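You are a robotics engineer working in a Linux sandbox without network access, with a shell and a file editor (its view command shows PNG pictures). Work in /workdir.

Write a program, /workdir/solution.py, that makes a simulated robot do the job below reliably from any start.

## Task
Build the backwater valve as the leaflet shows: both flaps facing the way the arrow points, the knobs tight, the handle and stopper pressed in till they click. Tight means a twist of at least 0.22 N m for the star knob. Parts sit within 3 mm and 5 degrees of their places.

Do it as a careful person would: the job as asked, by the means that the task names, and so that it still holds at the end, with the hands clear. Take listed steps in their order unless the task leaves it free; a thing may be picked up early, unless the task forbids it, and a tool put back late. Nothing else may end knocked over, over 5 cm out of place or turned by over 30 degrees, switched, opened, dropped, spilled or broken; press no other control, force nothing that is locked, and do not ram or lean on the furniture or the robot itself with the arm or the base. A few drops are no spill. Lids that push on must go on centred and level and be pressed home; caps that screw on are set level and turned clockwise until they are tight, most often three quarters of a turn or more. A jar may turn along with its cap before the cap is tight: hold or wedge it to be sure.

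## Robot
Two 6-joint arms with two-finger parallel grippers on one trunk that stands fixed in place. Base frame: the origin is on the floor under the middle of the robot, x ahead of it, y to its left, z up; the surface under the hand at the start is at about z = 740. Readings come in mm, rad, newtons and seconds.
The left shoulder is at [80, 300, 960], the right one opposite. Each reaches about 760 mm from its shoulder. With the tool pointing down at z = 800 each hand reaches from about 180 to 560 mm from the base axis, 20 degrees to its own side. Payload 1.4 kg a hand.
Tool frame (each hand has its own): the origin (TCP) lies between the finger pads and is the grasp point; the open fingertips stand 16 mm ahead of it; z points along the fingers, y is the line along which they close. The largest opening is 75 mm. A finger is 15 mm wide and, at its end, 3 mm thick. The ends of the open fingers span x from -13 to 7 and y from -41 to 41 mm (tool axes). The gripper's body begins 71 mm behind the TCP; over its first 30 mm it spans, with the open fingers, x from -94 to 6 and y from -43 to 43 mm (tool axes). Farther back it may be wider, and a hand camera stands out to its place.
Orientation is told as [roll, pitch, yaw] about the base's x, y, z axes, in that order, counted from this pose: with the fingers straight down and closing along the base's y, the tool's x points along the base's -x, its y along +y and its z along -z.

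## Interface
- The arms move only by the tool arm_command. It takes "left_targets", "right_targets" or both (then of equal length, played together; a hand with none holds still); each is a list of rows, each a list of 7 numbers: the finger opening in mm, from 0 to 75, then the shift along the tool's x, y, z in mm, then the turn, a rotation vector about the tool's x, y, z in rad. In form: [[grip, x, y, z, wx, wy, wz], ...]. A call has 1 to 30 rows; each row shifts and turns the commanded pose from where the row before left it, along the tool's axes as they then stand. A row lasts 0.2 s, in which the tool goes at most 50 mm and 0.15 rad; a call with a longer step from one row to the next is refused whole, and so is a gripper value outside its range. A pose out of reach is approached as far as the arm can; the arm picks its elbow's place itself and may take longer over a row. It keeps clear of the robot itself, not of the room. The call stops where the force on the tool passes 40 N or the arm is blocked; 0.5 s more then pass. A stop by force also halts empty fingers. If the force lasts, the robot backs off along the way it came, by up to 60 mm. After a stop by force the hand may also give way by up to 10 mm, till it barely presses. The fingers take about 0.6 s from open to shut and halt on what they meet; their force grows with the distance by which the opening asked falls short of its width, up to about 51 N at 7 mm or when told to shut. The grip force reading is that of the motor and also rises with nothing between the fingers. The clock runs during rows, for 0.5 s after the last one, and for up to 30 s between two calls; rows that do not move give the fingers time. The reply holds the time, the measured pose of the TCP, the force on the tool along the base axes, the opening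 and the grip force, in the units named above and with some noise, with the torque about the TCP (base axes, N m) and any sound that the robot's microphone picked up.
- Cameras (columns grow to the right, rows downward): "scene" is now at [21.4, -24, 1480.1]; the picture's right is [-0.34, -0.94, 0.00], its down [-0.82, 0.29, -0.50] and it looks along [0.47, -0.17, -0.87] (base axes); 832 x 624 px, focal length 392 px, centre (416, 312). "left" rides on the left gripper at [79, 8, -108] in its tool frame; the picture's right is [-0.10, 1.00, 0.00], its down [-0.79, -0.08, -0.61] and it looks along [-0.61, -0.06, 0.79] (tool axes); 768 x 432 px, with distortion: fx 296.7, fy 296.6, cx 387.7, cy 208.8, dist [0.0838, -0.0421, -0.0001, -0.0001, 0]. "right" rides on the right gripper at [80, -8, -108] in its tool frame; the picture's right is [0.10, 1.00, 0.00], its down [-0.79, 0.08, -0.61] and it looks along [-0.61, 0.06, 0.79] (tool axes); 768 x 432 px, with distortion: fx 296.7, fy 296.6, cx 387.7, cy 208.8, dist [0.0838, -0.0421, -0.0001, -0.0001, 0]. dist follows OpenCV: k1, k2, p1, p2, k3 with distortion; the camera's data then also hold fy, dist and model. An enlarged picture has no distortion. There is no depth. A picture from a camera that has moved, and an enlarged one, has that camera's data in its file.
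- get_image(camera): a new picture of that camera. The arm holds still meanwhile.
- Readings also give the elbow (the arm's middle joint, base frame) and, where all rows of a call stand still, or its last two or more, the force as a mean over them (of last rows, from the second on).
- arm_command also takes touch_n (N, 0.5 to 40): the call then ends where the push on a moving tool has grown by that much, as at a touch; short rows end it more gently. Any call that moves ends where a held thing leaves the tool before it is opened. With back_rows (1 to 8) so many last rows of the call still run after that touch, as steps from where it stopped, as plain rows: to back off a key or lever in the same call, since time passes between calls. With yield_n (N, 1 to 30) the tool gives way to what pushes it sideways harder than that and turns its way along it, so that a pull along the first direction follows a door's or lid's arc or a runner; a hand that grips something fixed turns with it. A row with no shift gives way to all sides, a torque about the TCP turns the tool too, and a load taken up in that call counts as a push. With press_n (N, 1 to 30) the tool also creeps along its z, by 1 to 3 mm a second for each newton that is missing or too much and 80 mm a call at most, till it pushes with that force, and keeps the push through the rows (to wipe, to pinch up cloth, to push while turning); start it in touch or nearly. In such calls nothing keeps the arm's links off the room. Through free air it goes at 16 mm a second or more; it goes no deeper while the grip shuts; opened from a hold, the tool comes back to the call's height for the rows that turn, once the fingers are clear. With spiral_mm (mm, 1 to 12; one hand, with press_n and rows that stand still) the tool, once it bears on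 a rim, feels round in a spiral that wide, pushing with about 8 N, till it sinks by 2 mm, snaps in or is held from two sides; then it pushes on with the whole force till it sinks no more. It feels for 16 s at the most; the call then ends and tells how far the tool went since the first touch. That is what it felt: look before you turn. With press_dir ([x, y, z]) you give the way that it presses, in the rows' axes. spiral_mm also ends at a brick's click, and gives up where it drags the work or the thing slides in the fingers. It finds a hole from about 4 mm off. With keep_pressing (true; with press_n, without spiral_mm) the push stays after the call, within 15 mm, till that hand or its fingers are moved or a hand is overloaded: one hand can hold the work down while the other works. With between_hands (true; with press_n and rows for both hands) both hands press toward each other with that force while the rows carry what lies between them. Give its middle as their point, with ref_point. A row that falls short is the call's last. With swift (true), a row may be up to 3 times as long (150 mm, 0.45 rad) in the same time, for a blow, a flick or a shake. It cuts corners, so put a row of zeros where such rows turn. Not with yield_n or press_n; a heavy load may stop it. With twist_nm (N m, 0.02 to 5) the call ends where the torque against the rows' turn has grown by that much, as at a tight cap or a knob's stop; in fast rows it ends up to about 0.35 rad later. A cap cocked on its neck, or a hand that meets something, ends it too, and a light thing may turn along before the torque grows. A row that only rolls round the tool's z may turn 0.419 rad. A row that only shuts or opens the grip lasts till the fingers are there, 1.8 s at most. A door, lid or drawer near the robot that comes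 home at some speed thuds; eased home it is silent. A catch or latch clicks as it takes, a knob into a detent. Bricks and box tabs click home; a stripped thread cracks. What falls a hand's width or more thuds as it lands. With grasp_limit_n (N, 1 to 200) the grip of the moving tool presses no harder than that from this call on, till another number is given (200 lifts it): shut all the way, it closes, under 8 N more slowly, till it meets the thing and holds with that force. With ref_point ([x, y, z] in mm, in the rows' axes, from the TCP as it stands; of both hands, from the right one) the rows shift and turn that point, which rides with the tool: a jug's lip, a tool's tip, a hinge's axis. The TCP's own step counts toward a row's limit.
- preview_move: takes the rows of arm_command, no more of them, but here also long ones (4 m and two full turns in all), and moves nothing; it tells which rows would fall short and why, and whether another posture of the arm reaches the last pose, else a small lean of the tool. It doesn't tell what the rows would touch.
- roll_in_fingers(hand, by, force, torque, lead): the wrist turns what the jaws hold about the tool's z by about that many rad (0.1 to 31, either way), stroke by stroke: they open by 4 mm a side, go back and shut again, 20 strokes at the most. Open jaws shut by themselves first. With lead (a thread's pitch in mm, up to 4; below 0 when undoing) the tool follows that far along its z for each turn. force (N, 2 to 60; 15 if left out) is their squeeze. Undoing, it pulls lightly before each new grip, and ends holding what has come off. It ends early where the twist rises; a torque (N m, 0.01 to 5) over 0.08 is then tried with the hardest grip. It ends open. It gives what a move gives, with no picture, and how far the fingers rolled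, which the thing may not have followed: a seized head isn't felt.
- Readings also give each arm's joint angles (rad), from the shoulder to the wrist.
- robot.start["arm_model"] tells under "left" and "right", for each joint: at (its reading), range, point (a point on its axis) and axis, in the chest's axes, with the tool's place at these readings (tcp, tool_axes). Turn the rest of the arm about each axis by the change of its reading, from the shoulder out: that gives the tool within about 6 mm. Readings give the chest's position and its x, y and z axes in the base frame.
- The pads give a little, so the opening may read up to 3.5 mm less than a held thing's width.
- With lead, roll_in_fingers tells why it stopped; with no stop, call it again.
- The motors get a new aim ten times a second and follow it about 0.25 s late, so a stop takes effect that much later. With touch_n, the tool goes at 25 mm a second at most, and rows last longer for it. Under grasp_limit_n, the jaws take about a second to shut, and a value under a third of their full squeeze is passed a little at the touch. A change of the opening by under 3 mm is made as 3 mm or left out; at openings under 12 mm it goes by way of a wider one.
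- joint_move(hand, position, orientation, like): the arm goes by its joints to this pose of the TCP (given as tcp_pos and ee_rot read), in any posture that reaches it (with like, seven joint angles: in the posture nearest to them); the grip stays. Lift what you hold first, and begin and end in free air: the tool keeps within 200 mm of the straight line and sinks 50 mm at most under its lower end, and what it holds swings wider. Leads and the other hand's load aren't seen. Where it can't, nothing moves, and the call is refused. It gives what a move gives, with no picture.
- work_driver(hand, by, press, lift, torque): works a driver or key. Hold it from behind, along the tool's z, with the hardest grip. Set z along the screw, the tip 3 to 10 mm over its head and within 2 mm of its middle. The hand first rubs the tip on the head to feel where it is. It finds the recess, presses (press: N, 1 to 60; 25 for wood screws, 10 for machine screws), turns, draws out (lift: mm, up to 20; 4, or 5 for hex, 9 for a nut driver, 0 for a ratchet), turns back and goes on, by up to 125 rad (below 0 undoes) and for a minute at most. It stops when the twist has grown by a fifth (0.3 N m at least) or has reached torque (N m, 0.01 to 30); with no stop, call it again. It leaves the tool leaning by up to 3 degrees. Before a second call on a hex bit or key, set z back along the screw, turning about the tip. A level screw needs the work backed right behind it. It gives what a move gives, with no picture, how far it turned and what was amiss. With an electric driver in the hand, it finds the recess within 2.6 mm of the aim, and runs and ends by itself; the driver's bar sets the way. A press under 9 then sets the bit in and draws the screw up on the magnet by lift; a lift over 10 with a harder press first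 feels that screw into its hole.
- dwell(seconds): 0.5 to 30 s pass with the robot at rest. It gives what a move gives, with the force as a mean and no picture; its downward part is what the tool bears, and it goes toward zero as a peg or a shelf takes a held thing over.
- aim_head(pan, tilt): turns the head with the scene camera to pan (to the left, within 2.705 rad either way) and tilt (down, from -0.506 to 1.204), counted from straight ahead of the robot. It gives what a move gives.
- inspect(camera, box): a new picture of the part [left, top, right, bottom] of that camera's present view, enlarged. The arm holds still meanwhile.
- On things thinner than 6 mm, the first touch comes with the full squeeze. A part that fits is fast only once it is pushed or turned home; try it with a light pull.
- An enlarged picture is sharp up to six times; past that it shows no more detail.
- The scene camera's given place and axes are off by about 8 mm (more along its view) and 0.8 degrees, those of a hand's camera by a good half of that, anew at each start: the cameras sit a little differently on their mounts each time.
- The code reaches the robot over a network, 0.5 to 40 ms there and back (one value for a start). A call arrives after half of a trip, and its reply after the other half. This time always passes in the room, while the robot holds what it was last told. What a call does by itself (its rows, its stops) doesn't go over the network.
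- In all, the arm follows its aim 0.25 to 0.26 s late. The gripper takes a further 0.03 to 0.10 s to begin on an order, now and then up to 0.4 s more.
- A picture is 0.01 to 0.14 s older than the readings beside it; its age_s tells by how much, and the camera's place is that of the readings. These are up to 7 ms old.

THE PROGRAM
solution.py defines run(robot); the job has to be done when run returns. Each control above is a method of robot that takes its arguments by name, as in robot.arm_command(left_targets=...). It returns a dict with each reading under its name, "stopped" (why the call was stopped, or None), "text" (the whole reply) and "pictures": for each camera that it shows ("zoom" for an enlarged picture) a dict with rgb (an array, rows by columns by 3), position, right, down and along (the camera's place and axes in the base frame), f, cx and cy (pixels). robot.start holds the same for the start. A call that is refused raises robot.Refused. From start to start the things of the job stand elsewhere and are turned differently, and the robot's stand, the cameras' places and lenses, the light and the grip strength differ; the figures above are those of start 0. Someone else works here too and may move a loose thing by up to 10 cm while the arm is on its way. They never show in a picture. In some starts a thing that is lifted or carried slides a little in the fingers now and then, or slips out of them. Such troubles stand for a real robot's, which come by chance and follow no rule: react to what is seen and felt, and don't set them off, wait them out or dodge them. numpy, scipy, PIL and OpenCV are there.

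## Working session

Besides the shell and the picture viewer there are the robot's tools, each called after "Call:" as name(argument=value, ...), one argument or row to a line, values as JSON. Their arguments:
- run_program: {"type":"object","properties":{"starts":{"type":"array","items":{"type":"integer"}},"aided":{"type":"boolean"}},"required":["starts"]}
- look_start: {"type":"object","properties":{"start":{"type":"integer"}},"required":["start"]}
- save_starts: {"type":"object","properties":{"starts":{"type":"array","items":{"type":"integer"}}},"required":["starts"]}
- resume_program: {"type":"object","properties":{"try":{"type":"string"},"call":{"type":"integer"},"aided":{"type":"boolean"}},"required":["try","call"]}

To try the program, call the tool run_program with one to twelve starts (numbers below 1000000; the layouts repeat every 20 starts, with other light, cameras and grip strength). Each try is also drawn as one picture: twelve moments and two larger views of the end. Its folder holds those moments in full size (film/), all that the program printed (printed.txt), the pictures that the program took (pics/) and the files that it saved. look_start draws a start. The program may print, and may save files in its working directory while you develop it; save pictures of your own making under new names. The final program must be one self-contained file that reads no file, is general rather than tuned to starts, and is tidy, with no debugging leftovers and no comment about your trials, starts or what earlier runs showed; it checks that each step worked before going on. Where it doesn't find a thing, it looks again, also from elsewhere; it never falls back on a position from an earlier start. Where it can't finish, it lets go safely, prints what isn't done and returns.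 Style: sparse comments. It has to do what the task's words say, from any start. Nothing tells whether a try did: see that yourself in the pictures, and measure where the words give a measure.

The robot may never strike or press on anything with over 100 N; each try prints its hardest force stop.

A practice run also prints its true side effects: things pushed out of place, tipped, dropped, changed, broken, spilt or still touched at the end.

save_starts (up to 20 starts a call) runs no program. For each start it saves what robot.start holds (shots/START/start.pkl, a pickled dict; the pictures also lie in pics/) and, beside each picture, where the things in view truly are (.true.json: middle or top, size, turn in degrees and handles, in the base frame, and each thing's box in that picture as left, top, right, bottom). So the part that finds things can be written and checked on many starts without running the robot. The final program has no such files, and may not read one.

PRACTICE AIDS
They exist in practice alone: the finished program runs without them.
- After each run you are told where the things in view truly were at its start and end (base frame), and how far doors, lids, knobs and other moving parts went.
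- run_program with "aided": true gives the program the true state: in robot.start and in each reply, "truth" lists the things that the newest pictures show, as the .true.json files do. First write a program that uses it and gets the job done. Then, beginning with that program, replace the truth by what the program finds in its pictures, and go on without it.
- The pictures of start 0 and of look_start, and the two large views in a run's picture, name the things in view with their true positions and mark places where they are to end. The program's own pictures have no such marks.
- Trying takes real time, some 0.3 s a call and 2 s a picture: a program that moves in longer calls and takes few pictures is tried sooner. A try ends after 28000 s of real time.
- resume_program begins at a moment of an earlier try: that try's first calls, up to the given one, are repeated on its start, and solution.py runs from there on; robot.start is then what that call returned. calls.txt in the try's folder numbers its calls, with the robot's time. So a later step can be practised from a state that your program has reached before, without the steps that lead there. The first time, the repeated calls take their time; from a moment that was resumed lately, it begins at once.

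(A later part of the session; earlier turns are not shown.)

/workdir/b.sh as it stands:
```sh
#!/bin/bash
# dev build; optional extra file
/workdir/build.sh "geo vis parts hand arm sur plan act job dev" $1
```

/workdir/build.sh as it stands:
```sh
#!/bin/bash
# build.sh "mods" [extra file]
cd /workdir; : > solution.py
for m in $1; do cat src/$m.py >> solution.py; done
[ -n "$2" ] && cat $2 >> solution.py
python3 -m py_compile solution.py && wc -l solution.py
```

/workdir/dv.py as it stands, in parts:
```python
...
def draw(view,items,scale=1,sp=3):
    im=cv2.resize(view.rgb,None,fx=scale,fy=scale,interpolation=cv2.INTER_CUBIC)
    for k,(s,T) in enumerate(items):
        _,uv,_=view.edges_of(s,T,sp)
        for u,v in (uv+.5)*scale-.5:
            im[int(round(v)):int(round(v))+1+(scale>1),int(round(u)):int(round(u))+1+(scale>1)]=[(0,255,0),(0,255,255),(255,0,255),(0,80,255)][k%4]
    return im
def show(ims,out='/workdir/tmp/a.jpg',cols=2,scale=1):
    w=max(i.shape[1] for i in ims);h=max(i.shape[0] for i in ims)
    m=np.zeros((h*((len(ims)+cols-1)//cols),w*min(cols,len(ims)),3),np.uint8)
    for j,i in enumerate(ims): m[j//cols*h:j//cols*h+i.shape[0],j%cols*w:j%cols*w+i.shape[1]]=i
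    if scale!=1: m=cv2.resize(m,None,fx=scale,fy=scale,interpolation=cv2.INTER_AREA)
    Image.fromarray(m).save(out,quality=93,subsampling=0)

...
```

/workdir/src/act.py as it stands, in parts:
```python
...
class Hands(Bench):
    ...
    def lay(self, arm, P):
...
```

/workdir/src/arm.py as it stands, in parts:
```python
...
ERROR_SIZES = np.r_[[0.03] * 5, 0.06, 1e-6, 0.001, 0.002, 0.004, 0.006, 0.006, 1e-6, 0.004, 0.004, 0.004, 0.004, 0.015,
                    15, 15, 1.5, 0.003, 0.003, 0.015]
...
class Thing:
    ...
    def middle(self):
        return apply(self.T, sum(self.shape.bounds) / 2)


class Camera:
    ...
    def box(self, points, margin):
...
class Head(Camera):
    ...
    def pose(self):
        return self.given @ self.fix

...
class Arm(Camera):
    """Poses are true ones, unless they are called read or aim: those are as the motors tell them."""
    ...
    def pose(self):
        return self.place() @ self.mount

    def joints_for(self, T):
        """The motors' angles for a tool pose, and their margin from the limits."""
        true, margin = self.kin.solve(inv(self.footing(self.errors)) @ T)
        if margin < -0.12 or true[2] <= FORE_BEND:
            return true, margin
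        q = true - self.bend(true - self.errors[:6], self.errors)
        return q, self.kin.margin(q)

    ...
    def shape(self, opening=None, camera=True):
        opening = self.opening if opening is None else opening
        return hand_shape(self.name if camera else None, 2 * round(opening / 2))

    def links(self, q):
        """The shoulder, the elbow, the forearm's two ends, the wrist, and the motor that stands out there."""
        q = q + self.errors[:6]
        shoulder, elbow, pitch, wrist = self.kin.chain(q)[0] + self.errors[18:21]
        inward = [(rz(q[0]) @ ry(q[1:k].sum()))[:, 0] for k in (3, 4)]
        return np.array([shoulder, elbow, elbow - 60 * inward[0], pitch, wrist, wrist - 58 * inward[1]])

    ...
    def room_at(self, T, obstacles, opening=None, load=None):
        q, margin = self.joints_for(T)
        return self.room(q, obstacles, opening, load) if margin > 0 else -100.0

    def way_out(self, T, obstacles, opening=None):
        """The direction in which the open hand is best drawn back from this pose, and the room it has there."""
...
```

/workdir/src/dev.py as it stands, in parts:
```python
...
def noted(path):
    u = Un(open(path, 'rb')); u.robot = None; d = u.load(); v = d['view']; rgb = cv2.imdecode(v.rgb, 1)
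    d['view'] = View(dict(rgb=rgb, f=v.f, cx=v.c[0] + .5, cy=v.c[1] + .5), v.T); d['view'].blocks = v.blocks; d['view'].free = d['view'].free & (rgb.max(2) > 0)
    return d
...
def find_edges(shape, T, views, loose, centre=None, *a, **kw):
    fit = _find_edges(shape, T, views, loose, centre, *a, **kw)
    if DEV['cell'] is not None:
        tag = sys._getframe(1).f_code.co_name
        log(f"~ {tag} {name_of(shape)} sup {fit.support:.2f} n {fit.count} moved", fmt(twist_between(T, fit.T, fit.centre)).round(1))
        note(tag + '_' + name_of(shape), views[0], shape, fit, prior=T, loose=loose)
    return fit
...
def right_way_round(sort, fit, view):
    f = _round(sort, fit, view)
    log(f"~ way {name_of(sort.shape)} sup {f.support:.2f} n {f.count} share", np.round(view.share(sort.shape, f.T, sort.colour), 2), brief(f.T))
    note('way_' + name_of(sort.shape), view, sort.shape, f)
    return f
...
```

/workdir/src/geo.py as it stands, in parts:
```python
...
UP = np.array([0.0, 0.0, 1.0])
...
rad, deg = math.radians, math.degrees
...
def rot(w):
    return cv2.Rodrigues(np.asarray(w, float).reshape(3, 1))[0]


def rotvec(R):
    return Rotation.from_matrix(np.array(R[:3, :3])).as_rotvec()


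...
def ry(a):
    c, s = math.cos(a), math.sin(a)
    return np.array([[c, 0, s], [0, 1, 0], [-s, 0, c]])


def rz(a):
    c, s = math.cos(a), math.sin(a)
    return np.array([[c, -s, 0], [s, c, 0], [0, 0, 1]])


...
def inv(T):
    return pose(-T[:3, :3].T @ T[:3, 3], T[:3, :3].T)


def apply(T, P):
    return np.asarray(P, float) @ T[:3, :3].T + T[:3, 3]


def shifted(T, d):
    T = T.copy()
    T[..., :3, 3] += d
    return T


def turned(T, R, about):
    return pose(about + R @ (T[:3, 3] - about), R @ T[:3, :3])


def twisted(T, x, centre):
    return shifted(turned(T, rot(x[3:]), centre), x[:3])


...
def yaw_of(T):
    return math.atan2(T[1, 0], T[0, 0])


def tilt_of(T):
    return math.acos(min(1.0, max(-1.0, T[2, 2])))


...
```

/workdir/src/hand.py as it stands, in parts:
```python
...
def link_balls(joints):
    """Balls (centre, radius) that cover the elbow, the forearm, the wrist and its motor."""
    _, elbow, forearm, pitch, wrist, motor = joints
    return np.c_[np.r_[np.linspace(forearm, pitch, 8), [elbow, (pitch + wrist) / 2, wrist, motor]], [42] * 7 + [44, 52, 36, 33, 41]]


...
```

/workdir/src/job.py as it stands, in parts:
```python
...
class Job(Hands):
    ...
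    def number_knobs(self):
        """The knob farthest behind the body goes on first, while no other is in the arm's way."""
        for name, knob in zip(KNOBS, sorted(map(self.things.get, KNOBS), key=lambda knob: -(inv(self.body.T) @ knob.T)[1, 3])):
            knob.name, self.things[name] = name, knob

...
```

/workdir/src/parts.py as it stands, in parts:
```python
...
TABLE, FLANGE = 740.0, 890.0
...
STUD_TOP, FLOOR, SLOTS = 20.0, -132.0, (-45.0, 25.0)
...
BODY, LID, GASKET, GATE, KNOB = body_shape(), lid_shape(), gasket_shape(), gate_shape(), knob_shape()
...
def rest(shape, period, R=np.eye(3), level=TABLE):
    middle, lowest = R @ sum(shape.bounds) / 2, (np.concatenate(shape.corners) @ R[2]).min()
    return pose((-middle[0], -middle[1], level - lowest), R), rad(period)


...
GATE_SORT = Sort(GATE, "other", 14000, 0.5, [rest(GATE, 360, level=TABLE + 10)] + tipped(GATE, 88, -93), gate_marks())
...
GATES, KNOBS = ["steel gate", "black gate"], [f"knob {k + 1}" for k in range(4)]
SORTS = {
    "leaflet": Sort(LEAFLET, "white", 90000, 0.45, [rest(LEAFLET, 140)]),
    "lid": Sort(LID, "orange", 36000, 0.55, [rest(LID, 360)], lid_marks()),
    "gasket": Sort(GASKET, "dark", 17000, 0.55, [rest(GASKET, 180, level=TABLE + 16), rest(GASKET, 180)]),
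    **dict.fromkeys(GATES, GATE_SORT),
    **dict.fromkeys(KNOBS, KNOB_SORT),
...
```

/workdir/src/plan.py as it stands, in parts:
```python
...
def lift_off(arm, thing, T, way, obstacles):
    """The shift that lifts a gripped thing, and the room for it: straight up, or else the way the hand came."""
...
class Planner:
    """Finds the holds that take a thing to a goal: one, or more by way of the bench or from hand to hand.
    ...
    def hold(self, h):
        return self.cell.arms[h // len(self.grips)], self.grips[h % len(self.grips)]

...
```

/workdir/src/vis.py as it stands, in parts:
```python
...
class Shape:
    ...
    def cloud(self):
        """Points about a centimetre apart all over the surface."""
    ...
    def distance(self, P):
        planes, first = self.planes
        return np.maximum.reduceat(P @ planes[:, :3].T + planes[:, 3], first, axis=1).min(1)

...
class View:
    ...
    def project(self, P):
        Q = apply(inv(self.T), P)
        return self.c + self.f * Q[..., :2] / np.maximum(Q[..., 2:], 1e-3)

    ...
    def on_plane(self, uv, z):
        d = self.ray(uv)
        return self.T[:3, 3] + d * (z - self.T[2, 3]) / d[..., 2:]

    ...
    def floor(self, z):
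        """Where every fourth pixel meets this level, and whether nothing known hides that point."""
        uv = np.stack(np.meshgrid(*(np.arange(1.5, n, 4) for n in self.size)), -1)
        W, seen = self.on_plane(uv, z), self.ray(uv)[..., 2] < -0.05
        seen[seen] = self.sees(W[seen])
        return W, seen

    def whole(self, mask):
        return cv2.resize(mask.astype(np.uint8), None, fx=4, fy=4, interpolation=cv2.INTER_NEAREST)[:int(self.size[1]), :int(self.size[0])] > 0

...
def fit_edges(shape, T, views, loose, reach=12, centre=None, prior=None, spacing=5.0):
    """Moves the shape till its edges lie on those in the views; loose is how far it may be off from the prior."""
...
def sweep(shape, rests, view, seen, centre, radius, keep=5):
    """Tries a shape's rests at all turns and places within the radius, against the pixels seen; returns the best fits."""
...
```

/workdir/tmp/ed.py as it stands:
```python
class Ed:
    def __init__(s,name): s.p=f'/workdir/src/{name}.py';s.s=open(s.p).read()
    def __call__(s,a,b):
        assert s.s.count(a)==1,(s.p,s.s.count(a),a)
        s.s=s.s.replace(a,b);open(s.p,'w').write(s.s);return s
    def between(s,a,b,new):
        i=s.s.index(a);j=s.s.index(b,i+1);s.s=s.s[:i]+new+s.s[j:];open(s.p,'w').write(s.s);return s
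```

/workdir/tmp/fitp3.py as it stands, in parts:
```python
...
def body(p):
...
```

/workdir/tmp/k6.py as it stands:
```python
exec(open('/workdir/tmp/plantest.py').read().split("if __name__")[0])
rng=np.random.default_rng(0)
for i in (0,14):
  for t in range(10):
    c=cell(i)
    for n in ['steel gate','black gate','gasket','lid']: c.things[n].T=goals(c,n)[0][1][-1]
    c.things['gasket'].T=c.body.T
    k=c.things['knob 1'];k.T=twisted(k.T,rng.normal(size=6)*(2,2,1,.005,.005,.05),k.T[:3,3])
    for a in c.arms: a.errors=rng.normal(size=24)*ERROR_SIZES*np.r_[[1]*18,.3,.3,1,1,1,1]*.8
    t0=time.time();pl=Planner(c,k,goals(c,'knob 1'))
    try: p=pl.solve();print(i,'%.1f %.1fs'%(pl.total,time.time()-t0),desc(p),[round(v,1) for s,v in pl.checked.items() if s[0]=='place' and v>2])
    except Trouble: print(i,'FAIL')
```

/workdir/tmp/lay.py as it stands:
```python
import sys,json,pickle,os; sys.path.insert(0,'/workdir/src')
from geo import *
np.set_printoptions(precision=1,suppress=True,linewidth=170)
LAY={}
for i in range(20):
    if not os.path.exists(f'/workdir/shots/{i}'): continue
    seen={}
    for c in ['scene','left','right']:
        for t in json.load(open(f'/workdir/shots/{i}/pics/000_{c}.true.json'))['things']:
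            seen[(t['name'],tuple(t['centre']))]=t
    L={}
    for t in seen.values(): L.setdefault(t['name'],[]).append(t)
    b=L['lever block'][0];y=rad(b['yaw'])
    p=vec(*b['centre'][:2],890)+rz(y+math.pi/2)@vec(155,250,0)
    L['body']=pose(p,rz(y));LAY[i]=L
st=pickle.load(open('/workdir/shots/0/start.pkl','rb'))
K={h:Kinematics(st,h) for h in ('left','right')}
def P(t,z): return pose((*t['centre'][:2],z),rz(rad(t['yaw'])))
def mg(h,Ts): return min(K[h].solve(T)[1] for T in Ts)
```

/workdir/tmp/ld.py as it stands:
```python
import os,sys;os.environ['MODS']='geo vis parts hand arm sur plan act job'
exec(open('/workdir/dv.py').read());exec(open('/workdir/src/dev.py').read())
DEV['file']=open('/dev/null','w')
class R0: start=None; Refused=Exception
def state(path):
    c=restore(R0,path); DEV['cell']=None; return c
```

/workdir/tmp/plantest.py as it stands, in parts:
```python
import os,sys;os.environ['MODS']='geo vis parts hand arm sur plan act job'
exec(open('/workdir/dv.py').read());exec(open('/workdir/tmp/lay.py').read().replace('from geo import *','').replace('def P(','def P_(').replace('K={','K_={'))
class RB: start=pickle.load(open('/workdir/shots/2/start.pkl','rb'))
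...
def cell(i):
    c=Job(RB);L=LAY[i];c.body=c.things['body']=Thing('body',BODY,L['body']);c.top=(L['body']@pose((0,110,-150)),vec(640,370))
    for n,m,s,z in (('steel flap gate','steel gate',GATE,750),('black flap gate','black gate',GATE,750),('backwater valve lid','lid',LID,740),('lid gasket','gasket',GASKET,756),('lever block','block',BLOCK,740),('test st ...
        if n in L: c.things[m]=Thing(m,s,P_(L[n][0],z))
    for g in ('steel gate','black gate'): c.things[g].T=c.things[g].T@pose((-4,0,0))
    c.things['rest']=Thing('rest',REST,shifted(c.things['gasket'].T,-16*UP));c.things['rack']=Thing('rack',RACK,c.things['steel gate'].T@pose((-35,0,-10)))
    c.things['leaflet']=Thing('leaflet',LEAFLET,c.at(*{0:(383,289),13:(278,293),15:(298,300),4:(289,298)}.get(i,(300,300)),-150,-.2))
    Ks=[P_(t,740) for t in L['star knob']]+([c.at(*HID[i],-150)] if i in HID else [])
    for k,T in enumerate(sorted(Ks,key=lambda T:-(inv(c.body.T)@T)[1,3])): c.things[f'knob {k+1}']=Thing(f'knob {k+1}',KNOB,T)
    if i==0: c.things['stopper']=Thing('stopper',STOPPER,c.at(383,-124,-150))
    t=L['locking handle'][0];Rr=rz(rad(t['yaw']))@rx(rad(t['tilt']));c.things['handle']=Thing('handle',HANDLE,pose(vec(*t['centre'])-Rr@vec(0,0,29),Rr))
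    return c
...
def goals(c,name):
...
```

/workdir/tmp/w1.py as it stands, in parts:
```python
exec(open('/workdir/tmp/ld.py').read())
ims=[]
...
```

View /workdir/tmp/a.jpg

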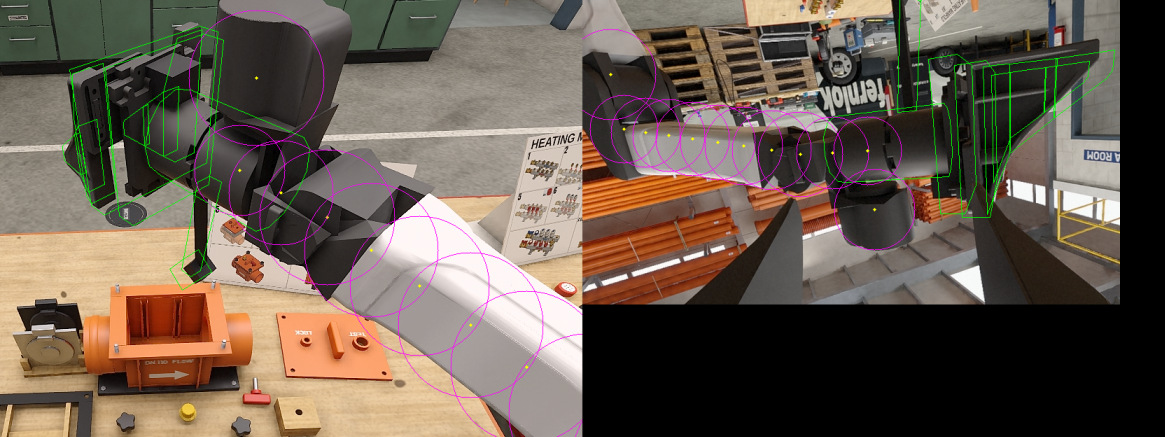

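```bash
cd /workdir; cat > tmp/k7.py <<'E'
exec(open('/workdir/tmp/plantest.py').read().split("if __name__")[0])
rng=np.random.default_rng(0)
for t in range(2):
    c=cell(0)
    for n in ['steel gate','black gate','gasket','lid']: c.things[n].T=goals(c,n)[0][1][-1]
    c.things['gasket'].T=c.body.T
    k=c.things['knob 1'];k.T=twisted(k.T,rng.normal(size=6)*(2,2,1,.005,.005,.05),k.T[:3,3])
    for a in c.arms: a.errors=rng.normal(size=24)*ERROR_SIZES*np.r_[[1]*18,.3,.3,1,1,1,1]*.8
print((inv(c.body.T)@k.T)[:3,3])
pl=Planner(c,k,goals(c,'knob 1'))
def why(arm,T,op,ob):
    q,m=arm.joints_for(T);W=apply(T,arm.shape(op).cloud);b=link_balls(arm.links(q));o=[(W[:,2].min()-740,'table')]
    for s,O in ob:
        d=s.distance(apply(inv(O),W));o.append((d.min(),name_of(s),arm.shape(op).cloud[d.argmin()].round()))
        d=s.distance(apply(inv(O),b[:,:3]))-b[:,3];o.append((d.min(),name_of(s),'ball',d.argmin()))
    r=min(o,key=lambda x:x[0]);return f'{r[0]:.1f} {r[1:]} m{m:.2f}'
def name_of(o): return next((n for n, v in globals().items() if v is o), 'shape')
for h in np.nonzero(np.isfinite(pl.rest[0]))[0]:
    arm,g=pl.hold(h);T=k.T@g.T;r=arm.room_at(T,pl.obstacles,g.opening)
    if r>0:
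        ob=pl.obstacles+[(KNOB,k.T)];w,rw=arm.way_out(T,ob,g.opening)
        print('yaw %.0f lean %.0f'%(deg(math.atan2(T[1,2],T[0,2])),deg(math.acos(-T[2,2]))),why(arm,T,g.opening,pl.obstacles),'way %.1f'%rw,w,'lift %.1f'%lift_off(arm,k,T,w,pl.obstacles)[1])
        for by in (12,30,60): print('      ',by,why(arm,shifted(T,by*w),g.opening,ob))
E
python3 tmp/k7.py
```

```text
[ -67.8  160.4 -149.6]
yaw -55 lean 30 3.5 ('LID', 'ball', np.int64(10)) m0.37 way -6.6 [-0.  0.  1.] lift -1.9
       12 5.4 ('BODY', array([  91.,  -21., -102.])) m0.35
       30 -1.9 ('BODY', array([  -9.,  -48., -100.])) m0.31
       60 -2.7 ('BODY', array([ 10., -53., -80.])) m0.17
yaw 58 lean 30 0.7 ('BODY', array([ 107.,    5., -122.])) m0.48 way -7.1 [0.1 0.2 1. ] lift 2.0
       12 1.8 ('BODY', array([ 107.,    5., -122.])) m0.45
       30 3.3 ('BODY', array([  -0.,   48., -100.])) m0.39
       60 -3.1 ('LID', array([  87.,    5., -138.])) m0.21
yaw 64 lean 30 6.3 ('table',) m0.30 way -7.2 [-0.2 -0.4  0.9] lift 2.7
       12 7.8 ('KNOB', array([-11.,  26.,  10.])) m0.33
       30 -1.0 ('BODY', array([ -14.,   48., -100.])) m0.36
       60 -3.2 ('LID', array([  7.,  48., -96.])) m0.38
yaw 70 lean 38 6.3 ('table',) m0.29 way -6.6 [-0.1 -0.3  0.9] lift 2.1
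       12 6.0 ('LID', 'ball', np.int64(10)) m0.28
       30 2.4 ('BODY', array([ -28.,   48., -100.])) m0.26
       60 -2.6 ('LID', array([ -5.,  48., -96.])) m0.16
yaw -62 lean 45 3.1 ('BODY', 'ball', np.int64(10)) m0.53 way -4.0 [-0.3  0.6  0.7] lift -3.6
       12 2.7 ('BODY', array([ -60.,  -48., -100.])) m0.54
       30 -3.6 ('BODY', array([ -46.,  -48., -100.])) m0.55
       60 -0.0 ('LID', array([-57., -53., -80.])) m0.55
yaw 70 lean 45 0.0 ('BODY', 'ball', np.int64(10)) m0.45 way 0.0 [0.2 0.3 0.9] lift 3.0
       12 2.4 ('LID', 'ball', np.int64(10)) m0.41
       30 7.0 ('BODY', array([ -28.,   48., -100.])) m0.34
       60 4.0 ('BODY', array([   9.,   48., -100.])) m0.09
yaw -68 lean 52 6.1 ('BODY', array([ -69.,  -48., -100.])) m0.25 way -4.4 [-0.3  0.6  0.7] lift -1.8
       12 1.4 ('BODY', array([ -69.,  -48., -100.])) m0.25
       30 -2.7 ('BODY', array([-69., -53., -80.])) m0.24
       60 -0.3 ('BODY', array([-60., -51., -52.])) m0.14
yaw -62 lean 52 5.1 ('BODY', array([-73., -48., -96.])) m0.63 way 0.9 [0.2 0.4 0.9] lift 0.9
       12 2.7 ('BODY', array([ -60.,  -48., -100.])) m0.58
       30 0.9 ('BODY', array([ -46.,  -48., -100.])) m0.48
       60 6.2 ('BODY', array([-36., -53., -80.])) m0.21
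yaw -56 lean 53 0.8 ('BODY', array([  18.,  -48., -100.])) m0.68 way -1.2 [0.4 0.1 0.9] lift 2.8
       12 2.3 ('BODY', array([ -60.,  -48., -100.])) m0.68
       30 3.8 ('BODY', array([ -46.,  -48., -100.])) m0.68
       60 2.8 ('BODY', array([  -9.,  -48., -100.])) m0.56
```

```bash
cd /workdir; cat > tmp/x1.py <<'E'
exec(open('/workdir/tmp/ed.py').read())
e=Ed('hand')
e("box(-96, 18, -48, 48, -100, -80, False)","box(-95, 12, -44.5, 44.5, -101, -80, False)")
e=Ed('arm')
e("for way in ways[::2] for a in np.arange(6) * math.pi / 3]","for way in ways[::2] for a in np.arange(8) * math.pi / 4]")
E
python3 tmp/x1.py; sed -i 's/range(10)/range(14)/; s/round(v,1)/round(float(v),1)/' tmp/k6.py; python3 tmp/k6.py
```

```text
0 0.6 1.5s Rw38([-1,0,12] 52) put11 [3.8, 4.0]
0 0.6 1.3s Rw38([-1,0,12] 52) put11 [3.8]
0 0.6 1.3s Rw38([-1,0,12] 52) put11 [2.8, 3.0, 4.0]
0 0.6 1.2s Rw37([-1,0,12] 52) put11 [2.3, 4.1]
0 0.6 1.2s Rw37([-1,0,12] 52) put11 [4.0]
0 0.5 0.9s Rw38([-1,0,12] 52) put11 [5.2]
0 0.7 1.3s Rw38([-1,0,12] 52) put11 [3.2, 3.1]
0 0.6 1.3s Rw38([-1,0,12] 52) put11 [2.1, 4.3, 2.9]
0 0.6 1.3s Rw38([-1,0,12] 52) put11 [2.9, 2.2, 3.4, 4.1]
0 0.6 1.4s Rw38([0,0,12] 45) put11 [3.7, 2.7, 3.9]
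0 0.6 1.2s Rw37([-1,0,12] 52) put11 [2.6, 4.2]
0 0.6 1.3s Rw38([-1,0,12] 52) put11 [3.9, 2.3]
0 0.6 1.2s Rw38([-1,0,12] 52) put11 [2.6, 2.1, 4.1, 2.6]
0 0.6 1.3s Rw38([-1,0,12] 52) put11 [3.9]
14 0.5 0.7s Lw38([0,1,12] 38) put11 [3.3, 4.7, 4.1, 2.3]
14 0.4 0.3s Lw38([1,1,12] 38) put11 [5.0]
14 0.4 0.5s Lw38([0,1,12] 38) put11 [4.1, 3.3, 7.1]
14 0.4 0.3s Lw38([0,1,12] 38) put11 [5.3]
14 0.5 0.8s Lw38([1,1,12] 38) put11 [2.5, 4.0]
14 0.4 0.5s Lw38([0,1,12] 38) put11 [3.5, 5.7]
14 0.4 0.3s Lw38([0,1,12] 38) put11 [5.0]
14 0.4 0.3s Lw38([0,1,12] 38) put11 [5.2]
14 0.4 0.3s Lw37([1,1,12] 38) put11 [5.0]
14 0.5 0.5s Lw37([-1,0,12] 45) put11 [2.8, 3.3, 5.8]
14 0.4 0.3s Lw38([1,1,12] 38) put11 [5.2]
14 0.4 0.4s Lw38([0,1,12] 38) put11 [7.2]
14 0.4 0.3s Lw38([1,1,12] 38) put11 [5.1]
14 0.6 0.8s Lw37([1,1,12] 38) put11 [3.4, 3.4, 3.1, 3.3]
```

```bash
cd /workdir; grep -n -B12 -A3 "no clear way" runs/017_start13/log.txt | cut -c1-190 | head -50; grep -n "way GASKET\|guesses GASKET\|confirm gasket" runs/017_start13/log.txt | cut -c1-150
```

```text
272- 118   218s         ~ spot GATE sup 0.71 n 236 moved [-0.9 -0.7  1.1 -0.4  0.5 -0.1]
273- 118   218s       spot left steel gate (8 8 2.50 0.01 0.01 0.10) -> <-46.1,-5.1,-130.4 y0 t2>  
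274- 119   220s       L glide <-45.1,-3.7,-1.8 y-90 t152> 25 touch_n=14 -> None | at [-46.1  -3.7  -2. ] lag [-0.7  0.8 -0.2] open 27.6 F [-0.  0.  2.] Tq [-0.04  0.01  0.  ] 
275- 119   220s       L settle <-45.1,-3.7,-1.8 y-90 t152> 1.20 -> 1.06 | at [-46.1  -3.7  -2. ] lag [-0.3  0.4 -0.1] open 27.6 F [-0.  0.  2.] Tq [-0.04  0.01  0.  ] 
276- 120   221s         L fingers 0 -> None | at [-46.2  -3.8  -2.4] lag [-0.5  0.4 -0.5] open 13.6 F [-0. -0. -0.] Tq [ 0.06 -0.05  0.  ] 
277- 120   221s       clasp left steel gate w14([0,5,116] 30) -> None | at [-46.2  -3.8  -2.4] lag [-0.5  0.4 -0.5] open 13.6 F [-0. -0. -0.] Tq [ 0.06 -0.05  0.  ] 
278- 120   221s     `grab -> True  
279- 121   223s     L glide <-46.2,-3.8,47.6 y-90 t151> 50 -> None | at [-46.1  -3.6  46. ] lag [ 0.2  0.  -1.6] open 13.6 F [ 1. -0. -3.] Tq [ 0.03 -0.02 -0.01] 
280- 121   223s     L settle <-46.2,-3.8,47.6 y-90 t151> 4 tries=2 -> 0.85 | at [-46.1  -3.6  46. ] lag [ 0.1  0.  -0.8] open 13.6 F [ 1. -0. -3.] Tq [ 0.03 -0.02 -0.01] 
281- 122   223s     ~ regard GATE sup 0.73 n 299 moved [-0.1  0.1  0.7  1.3 -1.7  0.2]
282- 122   223s     ~ regard GATE sup 0.73 n 300 moved [-0.4 -0.1  0.9  1.3 -1.8  0.2]
283- 122   223s   PLAN steel gate 0.0 cpu 0.0: put <-45.0,0.0,-130.0 y0 t0>
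284: 122   223s     TROUBLE in travel : no clear way for the left arm
285: 122   223s   TROUBLE in put : no clear way for the left arm
286- 122   223s recover
287- 122   223s   clear_off right
288- 122   223s   clear_off left
23:  11    15s     guesses GASKET . -> ()  
63:  23    32s         guesses GASKET . -> (fit0.85/120 fit0.52/167 fit0.45/145)  
64:  23    32s         confirm gasket GASKET scene fit0.85/120
65:  24    32s           ~ way GASKET sup 0.80 n 726 share [0.5 1. ] <-280.3,-145.5,-143.5 y5 t2>
```

```bash
cd /workdir; cat > tmp/g1.py <<'E'
exec(open('/workdir/tmp/ld.py').read());exec(open('/workdir/tmp/lay.py').read().replace('from geo import *',''))
print(LAY[13]['lid gasket'],LAY[13]['body'][:3,3])
d=noted('runs/017_start13/n0024_way_GASKET.pkl');v=d['view'];T=d['fit'].T;print(T[:3,3],v.T[:3,3]);ims=[]
for z in (740,746,750,756,760):
    c=v.on_plane(v.project(T[:3,3]),z);P0=pose(c,rz(yaw_of(T)))
    f=find_edges(GASKET,P0,[v],[10,10,.3,.002,.002,.1],spacing=3);print(z,f.support,f.count,f.T[:3,3],deg(yaw_of(f.T)))
    if z in(740,756): ims.append(draw(v,[(GASKET,f.T)]))
show(ims)
E
python3 tmp/g1.py
```

```text
[{'name': 'lid gasket', 'centre': [61.0, 534.0, 757.0], 'size': [220.0, 180.0, 3.0], 'yaw': -39.0, 'tilt': 0, 'foot_top_z': [756.0, 759.0]}] [360.8 445.4 890. ]
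[ 61.5 542.4 746.5] [  10.7   58.7 1504.5]
740 0.6898397470401122 729 [ 63.  548.1 740. ] -38.63990586362483
746 0.7172792423823983 727 [ 62.6 543.1 746.2] -38.61221374164206
750 0.7631422938110223 725 [ 62.3 539.6 750.3] -38.60791214002077
756 0.7797167129576906 728 [ 62.4 535.5 755.9] -38.649733607976124
760 0.7333736972519651 728 [ 62.4 532.6 759.7] -38.64995164055561
```

View /workdir/tmp/a.jpg

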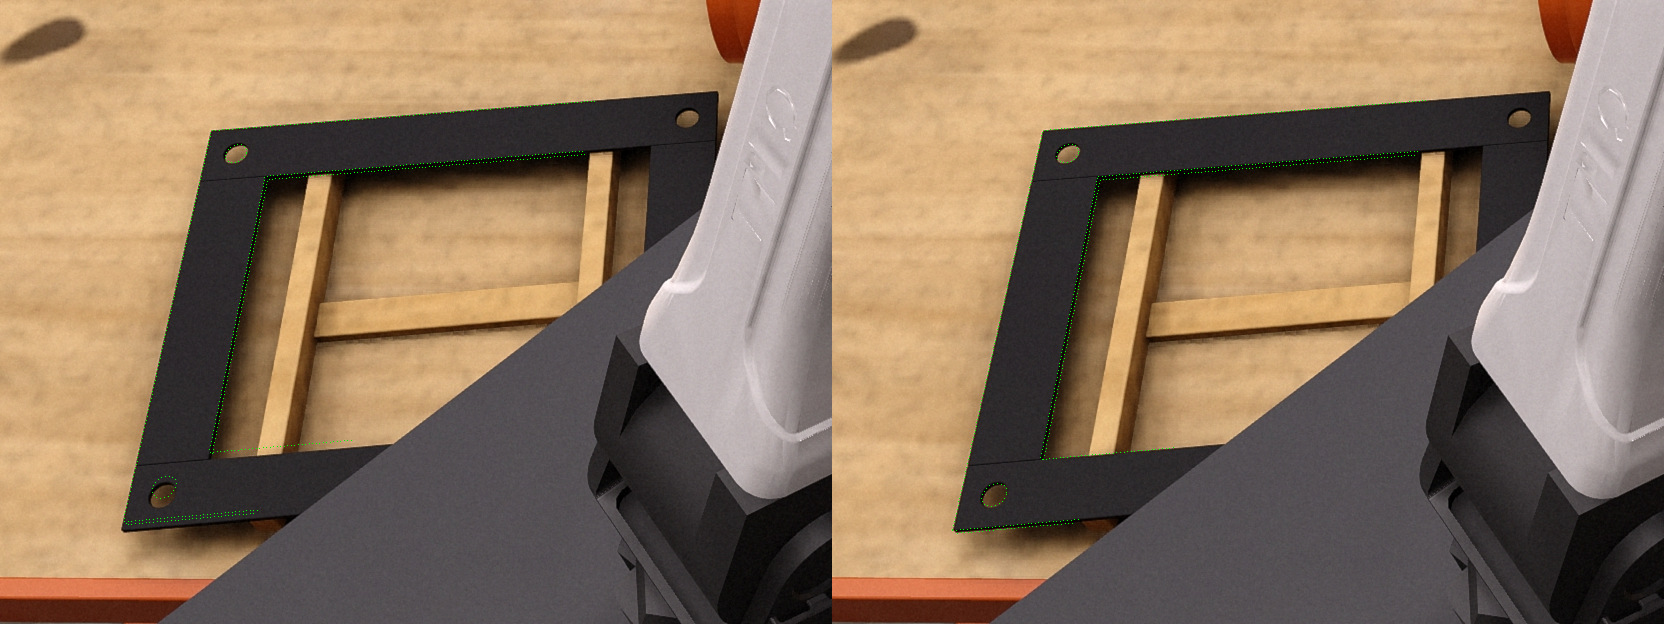

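```bash
cd /workdir; cat > tmp/g2.py <<'E'
exec(open('/workdir/tmp/ld.py').read())
for r in ('0','2','13','15'):
    f=sorted(glob.glob(f'runs/017_start{r}/state_*.pkl'),key=lambda s:int(s.split('_')[-1][:-4]))[0];c=state(f)
    for g in GATES:
        T=c.things[g].T;print(r,np.degrees(rotvec(rz(-yaw_of(T))@T[:3,:3])),T[2,3])
    T=c.things['handle'].T;print('   handle',deg(tilt_of(T)),T[2,3],SORTS['handle'].rests[0][0][2,3])
E
python3 tmp/g2.py
```

```text
0 [-0.    1.92  0.  ] 748.764427704103
0 [ 0.08  2.08 -0.  ] 747.5029551976669
   handle 98.57620214877937 757.5425214282759 756.3206996935999
2 [ 0.07  1.95 -0.  ] 749.5545828044428
2 [-0.35  2.91  0.01] 747.8292221367593
   handle 96.73143869731368 756.6062390777543 756.3206996935999
13 [-0.14  2.14  0.  ] 751.9674823805191
13 [-0.6   3.    0.02] 744.3910525934763
   handle 97.82550453066287 756.0117435353394 756.3206996935999
15 [ 0.02  2.1  -0.  ] 750.4787422715325
15 [-0.72  3.3   0.02] 746.1285427982108
   handle 97.50268757440828 757.4753717341292 756.3206996935999
```

```bash
cd /workdir; cat > tmp/x1.py <<'E'
exec(open('/workdir/tmp/ed.py').read())
e=Ed('vis')
e("fits = [fit_edges(shape, T, [view], [10, 10, 2, 0.01, 0.01, 0.1], min(12, 2 * reach)","fits = [fit_edges(shape, T, [view], AT_REST, min(12, 2 * reach)")
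e("""# ---------------------------------------------------------------- pictures and edge fitting

""","""# ---------------------------------------------------------------- pictures and edge fitting

AT_REST = (10, 10, 0.4, 0.004, 0.004, 0.1)


""")
e=Ed('sur')
e("[view], [4, 4, 2, 0.01, 0.01, 0.03], 5, spacing=3) for a in (0, math.pi)]","[view], AT_REST, 5, spacing=3) for a in (0, math.pi)]")
e("fits = [fit_edges(sort.shape, fit.T @ pose(R=rz(a)), [view],","fits = [fit_edges(sort.shape, turned(fit.T, rot(a * axis), fit.T[:3, 3]), [view],")
e("""        return fit
    fits = [""","""        return fit
    axis = UP if tilt_of(fit.T) < 0.1 and sort is GATE_SORT else fit.T[:3, 2]
    fits = [""")
e("[view], [10, 10, 2, 0.01, 0.01, 0.1], 12, thing.middle()","[view], AT_REST, 12, thing.middle()")
e=Ed('parts')
e("rest(GATE, 360, level=TABLE + 10)","rest(GATE, 360, ry(rad(2)), TABLE + 10)")
E
python3 tmp/x1.py; cat > tmp/g3.py <<'E'
exec(open('/workdir/tmp/ld.py').read());exec(open('/workdir/tmp/lay.py').read().replace('from geo import *',''))
for r in ('0','2','13','15'):
  L=LAY[int(r)]
  for f in sorted(glob.glob(f'runs/017_start{r}/n00*_way_*.pkl')):
    d=noted(f);v=d['view'];S=d['shape']
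    if S not in (GATE,GASKET,LID): continue
    sort=[s for s in SORTS.values() if s.shape is S][0];mid=apply(d['fit'].T,sum(S.bounds)/2)
    fits=sweep(S,sort.rests,v,v.whole(v.floor(TABLE)[1]),mid,10);ft=right_way_round(sort,fits[0],v)
    print(r,f[-18:],'old %.2f'%d['fit'].support,d['fit'].T[:3,3].round(1),round(deg(yaw_of(d['fit'].T))),'new %.2f'%ft.support,ft.T[:3,3].round(1),round(deg(yaw_of(ft.T))),'t%.1f'%deg(tilt_of(ft.T)))
E
python3 tmp/g3.py
```

```text
Traceback (most recent call last):
  File "/workdir/tmp/g3.py", line 8, in <module>
    fits=sweep(S,sort.rests,v,v.whole(v.floor(TABLE)[1]),mid,10);ft=right_way_round(sort,fits[0],v)
                                                                    ~~~~~~~~~~~~~~~^^^^^^^^^^^^^^^^
  File "<string>", line 106, in right_way_round
  File "<string>", line 56, in note
  File "<string>", line 43, in dump
AttributeError: 'NoneType' object has no attribute 'robot'
```

```bash
cd /workdir; rm -f o0000_* n0000_*; echo "note=lambda *a,**k:None" >> tmp/ld.py; python3 tmp/g3.py
```

```text
0 /n0011_way_LID.pkl old 0.81 [ 483.4 -679.1  739.9] -88 new 0.81 [ 483.5 -679.3  739.8] -88 t0.1
0 012_way_GASKET.pkl old 0.88 [305.5 -24.9 755.6] -88 new 0.88 [305.5 -24.9 755.8] -88 t0.1
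0 n0013_way_GATE.pkl old 0.61 [561.7 -10.2 747.8] 150 new 0.60 [560.2 -10.3 749.8] 149 t1.9
0 n0014_way_GATE.pkl old 0.59 [500.8  25.3 748.8] 150 new 0.59 [500.   25.2 749.9] 150 t2.0
0 n0020_way_GATE.pkl old 0.59 [500.8  25.3 748.8] 150 new 0.59 [500.   25.2 749.9] 150 t2.0
2 /n0011_way_LID.pkl old 0.84 [ 601.3 -411.1  739.9] 85 new 0.84 [ 601.4 -411.1  739.8] 85 t0.2
2 012_way_GASKET.pkl old 0.81 [398.5 230.8 756.4] -90 new 0.81 [398.6 230.9 756.1] -90 t0.1
2 n0013_way_GATE.pkl old 0.65 [567.1 207.6 749.5] -178 new 0.63 [566.7 207.5 750. ] -178 t2.0
2 n0014_way_GATE.pkl old 0.79 [639.1 211.3 748. ] -178 new 0.78 [638.  210.8 749.7] -178 t2.5
2 n0021_way_GATE.pkl old 0.80 [640.5 211.8 747.8] -177 new 0.78 [638.  210.8 749.7] -178 t2.5
13 /n0011_way_LID.pkl old 0.80 [597.8 241.4 739.9] -46 new 0.80 [597.9 241.4 739.9] -46 t0.2
13 n0012_way_GATE.pkl old 0.38 [726.9 819.2 757.6] -20 new 0.35 [717.9 826.1 757.1] 135 t92.9
13 n0013_way_GATE.pkl old 0.25 [241.2 366.9 749.4] 55 new 0.25 [240.8 363.1 750.1] 55 t2.1
13 n0014_way_GATE.pkl old 0.16 [756.6  40.9 755.8] 51 new 0.18 [671.8 -43.1 757.3] -134 t93.1
13 024_way_GASKET.pkl old 0.80 [ 61.5 542.4 746.5] -39 new 0.78 [ 62.4 535.6 755.8] -39 t0.2
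13 n0025_way_GATE.pkl old 0.70 [225.8 723.7 751.5] -122 new 0.70 [226.2 724.7 750.3] -122 t2.0
13 n0026_way_GATE.pkl old 0.77 [265.  791.3 744.7] -122 new 0.73 [263.7 785.4 749.5] -122 t2.4
13 n0027_way_GATE.pkl old 0.78 [265.6 792.8 744.4] -121 new 0.72 [263.6 785.4 749.5] -122 t2.4
15 011_way_GASKET.pkl old 0.84 [ 508.7 -173.3  756.7] -167 new 0.84 [ 509.1 -173.4  756.2] -167 t0.1
15 n0012_way_GATE.pkl old 0.68 [ 658.1 -306.9  750.2] 143 new 0.68 [ 658.2 -306.9  750.1] 143 t2.1
15 n0013_way_GATE.pkl old 0.78 [ 720.3 -350.2  746.4] 144 new 0.76 [ 715.7 -349.   749.7] 143 t2.5
15 n0020_way_GATE.pkl old 0.78 [ 721.7 -350.8  746.1] 144 new 0.76 [ 715.7 -349.1  749.7] 143 t2.5
15 /n0023_way_LID.pkl old 0.81 [ 130.5 -707.5  739.7] -140 new 0.81 [ 130.5 -707.5  739.7] -140 t0.1
```

```bash
cd /workdir; ./b.sh
(for i in $(seq 1 200); do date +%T; ps -eo rss,pcpu,cmd --sort=-rss | head -10 | cut -c1-100; free -m | head -2; sleep 30; done > tmp/mon.txt 2>&1 &)
```

```text
2399 solution.py
```

Call:
run_program(
  starts=[0,1,2,4,13,15],
  aided=true,
)

```text
start 0: the program ran to its end; ended at 469 s after 287 calls; force stops 2, the hardest at 46 N; side effects: bw steel on the floor; picture: runs/019_start0/film.png
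truly, at the start (base frame, mm): steel flap gate middle [507.0, 26.0, 815.0], turned 149.0 degrees; black flap gate middle [567.0, -10.0, 815.0], turned 149.0 degrees; lid gasket middle [316.0, -26.0, 757.0], turned -89.0 degrees; backwater valve lid middle [491.0, -680.0, 758.0], turned -89.0 degrees; star knob middle [324.0, -227.0, 753.0], turned 170.0 degrees; star knob middle [346.0, -496.0, 753.0], turned -99.0 degrees; star knob middle [633.0, -273.0, 753.0], turned 78.0 degrees; star knob middle [340.0, -401.0, 753.0], turned -122.0 degrees; locking handle middle [270.0, -476.0, 752.0], turned -80.0 degrees; gasket rest middle [316.0, -26.0, 748.0], turned -89.0 degrees; lever block middle [315.0, -590.0, 757.0], turned -90.0 degrees; gate rack middle [541.0, 6.0, 762.0], turned -31.0 degrees
truly, at the end (base frame, mm): steel flap gate middle [64.0, -1689.0, 8.0], turned 163.0 degrees; black flap gate middle [567.0, -10.0, 815.0], turned 149.0 degrees; lid gasket middle [316.0, -26.0, 757.0], turned -89.0 degrees; backwater valve lid middle [491.0, -680.0, 758.0], turned -89.0 degrees; star knob middle [324.0, -227.0, 753.0], turned 170.0 degrees; star knob middle [346.0, -496.0, 753.0], turned -99.0 degrees; star knob middle [633.0, -273.0, 753.0], turned 78.0 degrees; star knob middle [340.0, -401.0, 753.0], turned -122.0 degrees; locking handle middle [270.0, -476.0, 752.0], turned -80.0 degrees; test stopper middle [345.0, -720.0, 756.0], turned -109.0 degrees; lever block middle [315.0, -590.0, 757.0], turned -90.0 degrees
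the steel gate does not go in; trying again
the robot refused a call: row 1 steps farther than a row can; nothing moved; trying again
no way found to bring the steel gate to its place; trying again
no way found to bring the steel gate to its place; trying again
no way found to bring the steel gate to its place; trying again
Stopped: no way found to bring the steel gate to its place. Not done: steel gate, black gate, gasket, lid, knob 1, knob 2, knob 3, knob 4, handle, stopper.
calls 287 pics 106 real 537

start 1: the program ran to its end; ended at 583 s after 334 calls; force stops 0; side effects: bw black on the floor; picture: runs/019_start1/film.png
truly, at the start (base frame, mm): steel flap gate middle [682.0, 186.0, 815.0], turned 166.0 degrees; black flap gate middle [749.0, 169.0, 815.0], turned 166.0 degrees; lid gasket middle [492.0, 208.0, 757.0], turned -87.0 degrees; backwater valve lid middle [588.0, -475.0, 758.0], turned -177.0 degrees; star knob middle [379.0, -66.0, 753.0], turned -54.0 degrees; star knob middle [345.0, -141.0, 753.0], turned 150.0 degrees; star knob middle [410.0, -425.0, 753.0], turned -139.0 degrees; star knob middle [440.0, -189.0, 753.0], turned 155.0 degrees; locking handle middle [450.0, -280.0, 769.0], turned -72.0 degrees; test stopper middle [406.0, -558.0, 756.0], turned 105.0 degrees; gasket rest middle [492.0, 208.0, 748.0], turned -87.0 degrees; lever block middle [415.0, -340.0, 757.0], turned -90.0 degrees; gate rack middle [720.0, 176.0, 762.0], turned -14.0 degrees
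truly, at the end (base frame, mm): steel flap gate middle [571.0, -47.0, 823.0], turned -90.0 degrees; black flap gate middle [-43.0, -267.0, 40.0], turned -108.0 degrees; lid gasket middle [492.0, 208.0, 757.0], turned -87.0 degrees; backwater valve lid middle [588.0, -475.0, 758.0], turned -177.0 degrees; star knob middle [379.0, -66.0, 753.0], turned -54.0 degrees; star knob middle [345.0, -141.0, 753.0], turned 150.0 degrees; star knob middle [410.0, -425.0, 753.0], turned -139.0 degrees; star knob middle [440.0, -189.0, 753.0], turned 155.0 degrees; locking handle middle [450.0, -280.0, 769.0], turned -72.0 degrees; test stopper middle [406.0, -558.0, 756.0], turned 105.0 degrees
the black gate does not go in; trying again
no way found to bring the black gate to its place; trying again
no way found to bring the black gate to its place; trying again
no way found to bring the black gate to its place; trying again
no way found to bring the black gate to its place; trying again
Stopped: no way found to bring the black gate to its place. Not done: black gate, gasket, lid, knob 1, knob 2, knob 3, knob 4, handle, stopper.
calls 334 pics 99 real 616

start 2: the program ran to its end; ended at 2168 s after 1001 calls; force stops 1, the hardest at 43 N; side effects: none; picture: runs/019_start2/film.png
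truly, at the start (base frame, mm): steel flap gate middle [567.0, 204.0, 815.0], turned -178.0 degrees; black flap gate middle [637.0, 206.0, 815.0], turned -178.0 degrees; lid gasket middle [404.0, 229.0, 757.0], turned -90.0 degrees; backwater valve lid middle [600.0, -415.0, 758.0], turned 85.0 degrees; star knob middle [350.0, 65.0, 753.0], turned 76.0 degrees; star knob middle [357.0, -31.0, 753.0], turned 53.0 degrees; star knob middle [398.0, -177.0, 753.0], turned 10.0 degrees; star knob middle [416.0, 48.0, 753.0], turned -129.0 degrees; locking handle middle [481.0, -221.0, 752.0], turned -95.0 degrees; test stopper middle [434.0, -75.0, 756.0], turned -91.0 degrees; lever block middle [415.0, -290.0, 757.0], turned -90.0 degrees; gasket rest middle [404.0, 229.0, 748.0], turned -90.0 degrees; gate rack middle [607.0, 205.0, 762.0], turned 2.0 degrees
truly, at the end (base frame, mm): steel flap gate middle [570.0, 3.0, 823.0], turned -90.0 degrees; black flap gate middle [569.0, -67.0, 823.0], turned -90.0 degrees; lid gasket middle [571.0, -40.0, 891.0], turned -90.0 degrees; backwater valve lid middle [570.0, -40.0, 911.0], turned -90.0 degrees; star knob middle [492.0, -136.0, 914.0], turned 157.0 degrees; star knob middle [492.0, 58.0, 914.0], turned 159.0 degrees; star knob middle [646.0, -136.0, 914.0], turned 132.0 degrees; star knob middle [648.0, 58.0, 914.0], turned 27.0 degrees; locking handle middle [570.0, -98.0, 912.0], turned 86.0 degrees; test stopper middle [571.0, 24.0, 917.0], turned -64.0 degrees
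the knob 1 does not go in; trying again
the handle was not gripped; trying again
the handle does not sit in its place; trying again
The valve is built.
calls 1001 pics 240 real 2145

start 4: the program ran to its end; ended at 662 s after 369 calls; force stops 10, the hardest at 40 N; side effects: bw black on the floor; picture: runs/019_start4/film.png
truly, at the start (base frame, mm): steel flap gate middle [273.0, 640.0, 815.0], turned -157.0 degrees; black flap gate middle [338.0, 668.0, 815.0], turned -157.0 degrees; lid gasket middle [155.0, 467.0, 757.0], turned -27.0 degrees; backwater valve lid middle [672.0, 136.0, 758.0], turned 129.0 degrees; star knob middle [441.0, 176.0, 753.0], turned 56.0 degrees; star knob middle [344.0, 135.0, 753.0], turned -94.0 degrees; star knob middle [264.0, 307.0, 753.0], turned 86.0 degrees; locking handle middle [459.0, 26.0, 752.0], turned -146.0 degrees; test stopper middle [621.0, -30.0, 756.0], turned 175.0 degrees; lever block middle [499.0, 88.0, 757.0], turned -45.0 degrees; backwater valve leaflet middle [845.0, 381.0, 873.0], turned -56.0 degrees; gasket rest middle [155.0, 467.0, 748.0], turned -27.0 degrees
truly, at the end (base frame, mm): steel flap gate middle [402.0, 405.0, 823.0], turned -45.0 degrees; black flap gate middle [240.0, -1681.0, 8.0], turned -153.0 degrees; lid gasket middle [155.0, 467.0, 757.0], turned -27.0 degrees; backwater valve lid middle [672.0, 136.0, 758.0], turned 129.0 degrees; star knob middle [530.0, 551.0, 753.0], turned 12.0 degrees; star knob middle [441.0, 176.0, 753.0], turned 56.0 degrees; star knob middle [344.0, 135.0, 753.0], turned -94.0 degrees; star knob middle [264.0, 307.0, 753.0], turned 86.0 degrees; locking handle middle [459.0, 26.0, 752.0], turned -146.0 degrees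; test stopper middle [621.0, -30.0, 756.0], turned 175.0 degrees; gasket rest middle [155.0, 467.0, 748.0], turned -27.0 degrees; gate rack middle [310.0, 656.0, 762.0], turned 23.0 degrees
the black gate does not go in; trying again
the black gate was not gripped; trying again
the black gate was not gripped; trying again
the black gate was not gripped; trying again
the black gate was not gripped; trying again
Stopped: the black gate was not gripped. Not done: black gate, gasket, lid, knob 1, knob 2, knob 3, knob 4, handle, stopper.
calls 369 pics 117 real 706

start 13: the program ran to its end; ended at 578 s after 292 calls; force stops 0; side effects: none; picture: runs/019_start13/film.png
truly, at the start (base frame, mm): steel flap gate middle [223.0, 718.0, 815.0], turned -123.0 degrees; black flap gate middle [261.0, 777.0, 815.0], turned -123.0 degrees; lid gasket middle [61.0, 534.0, 757.0], turned -39.0 degrees; backwater valve lid middle [593.0, 235.0, 758.0], turned -46.0 degrees; star knob middle [319.0, 292.0, 753.0], turned 9.0 degrees; star knob middle [351.0, 638.0, 753.0], turned -161.0 degrees; star knob middle [334.0, 152.0, 753.0], turned -44.0 degrees; locking handle middle [675.0, 64.0, 752.0], turned 42.0 degrees; test stopper middle [474.0, 64.0, 756.0], turned -63.0 degrees; lever block middle [428.0, 159.0, 757.0], turned -45.0 degrees; backwater valve leaflet middle [760.0, 456.0, 873.0], turned -62.0 degrees
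truly, at the end (base frame, mm): backwater valve lid middle [361.0, 445.0, 911.0], turned -45.0 degrees; star knob middle [228.0, 392.0, 753.0], turned -59.0 degrees; star knob middle [319.0, 292.0, 753.0], turned 9.0 degrees; star knob middle [374.0, 769.0, 753.0], turned -165.0 degrees; star knob middle [334.0, 152.0, 753.0], turned -44.0 degrees; locking handle middle [675.0, 64.0, 752.0], turned 42.0 degrees; test stopper middle [474.0, 64.0, 756.0], turned -63.0 degrees; gasket rest middle [61.0, 534.0, 748.0], turned -39.0 degrees; gate rack middle [245.0, 751.0, 762.0], turned 57.0 degrees
the knob 1 is no longer on its stud; trying again
no way found to bring the knob 1 to its place; trying again
no way found to bring the knob 1 to its place; trying again
no way found to bring the knob 1 to its place; trying again
no way found to bring the knob 1 to its place; trying again
Stopped: no way found to bring the knob 1 to its place. Not done: knob 1, knob 2, knob 3, knob 4, handle, stopper.
calls 292 pics 121 real 641

start 15: the program ran to its end; ended at 2059 s after 968 calls; force stops 6, the hardest at 59 N; side effects: bw plug on the floor; picture: runs/019_start15/film.png
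truly, at the start (base frame, mm): steel flap gate middle [653.0, -296.0, 815.0], turned 144.0 degrees; black flap gate middle [709.0, -337.0, 815.0], turned 144.0 degrees; lid gasket middle [506.0, -167.0, 757.0], turned -166.0 degrees; backwater valve lid middle [133.0, -705.0, 758.0], turned -140.0 degrees; star knob middle [291.0, -312.0, 753.0], turned 1.0 degrees; star knob middle [233.0, -264.0, 753.0], turned 58.0 degrees; star knob middle [203.0, -335.0, 753.0], turned 76.0 degrees; locking handle middle [352.0, -625.0, 752.0], turned 61.0 degrees; test stopper middle [-28.0, -609.0, 756.0], turned -125.0 degrees; lever block middle [88.0, -499.0, 757.0], turned -135.0 degrees; backwater valve leaflet middle [381.0, -843.0, 873.0], turned -143.0 degrees
truly, at the end (base frame, mm): lid gasket middle [374.0, -431.0, 891.0], turned -135.0 degrees; backwater valve lid middle [376.0, -431.0, 911.0], turned -135.0 degrees; star knob middle [497.0, -418.0, 914.0], turned -124.0 degrees; star knob middle [361.0, -553.0, 914.0], turned 53.0 degrees; star knob middle [251.0, -444.0, 914.0], turned 103.0 degrees; star knob middle [390.0, -308.0, 914.0], turned -4.0 degrees; locking handle middle [335.0, -472.0, 913.0], turned 43.0 degrees; test stopper middle [759.0, 1178.0, 24.0], turned 119.0 degrees; lever block middle [87.0, -499.0, 757.0], turned -137.0 degrees
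the right hand met something; trying again
the knob 4 does not sit in its place; trying again
the stopper does not go in; trying again
the robot refused a call: row 1 steps farther than a row can; nothing moved; trying again
no way found to bring the stopper to its place; trying again
no way found to bring the stopper to its place; trying again
no way found to bring the stopper to its place; trying again
Stopped: no way found to bring the stopper to its place. Not done: stopper.
calls 968 pics 247 real 2077
```

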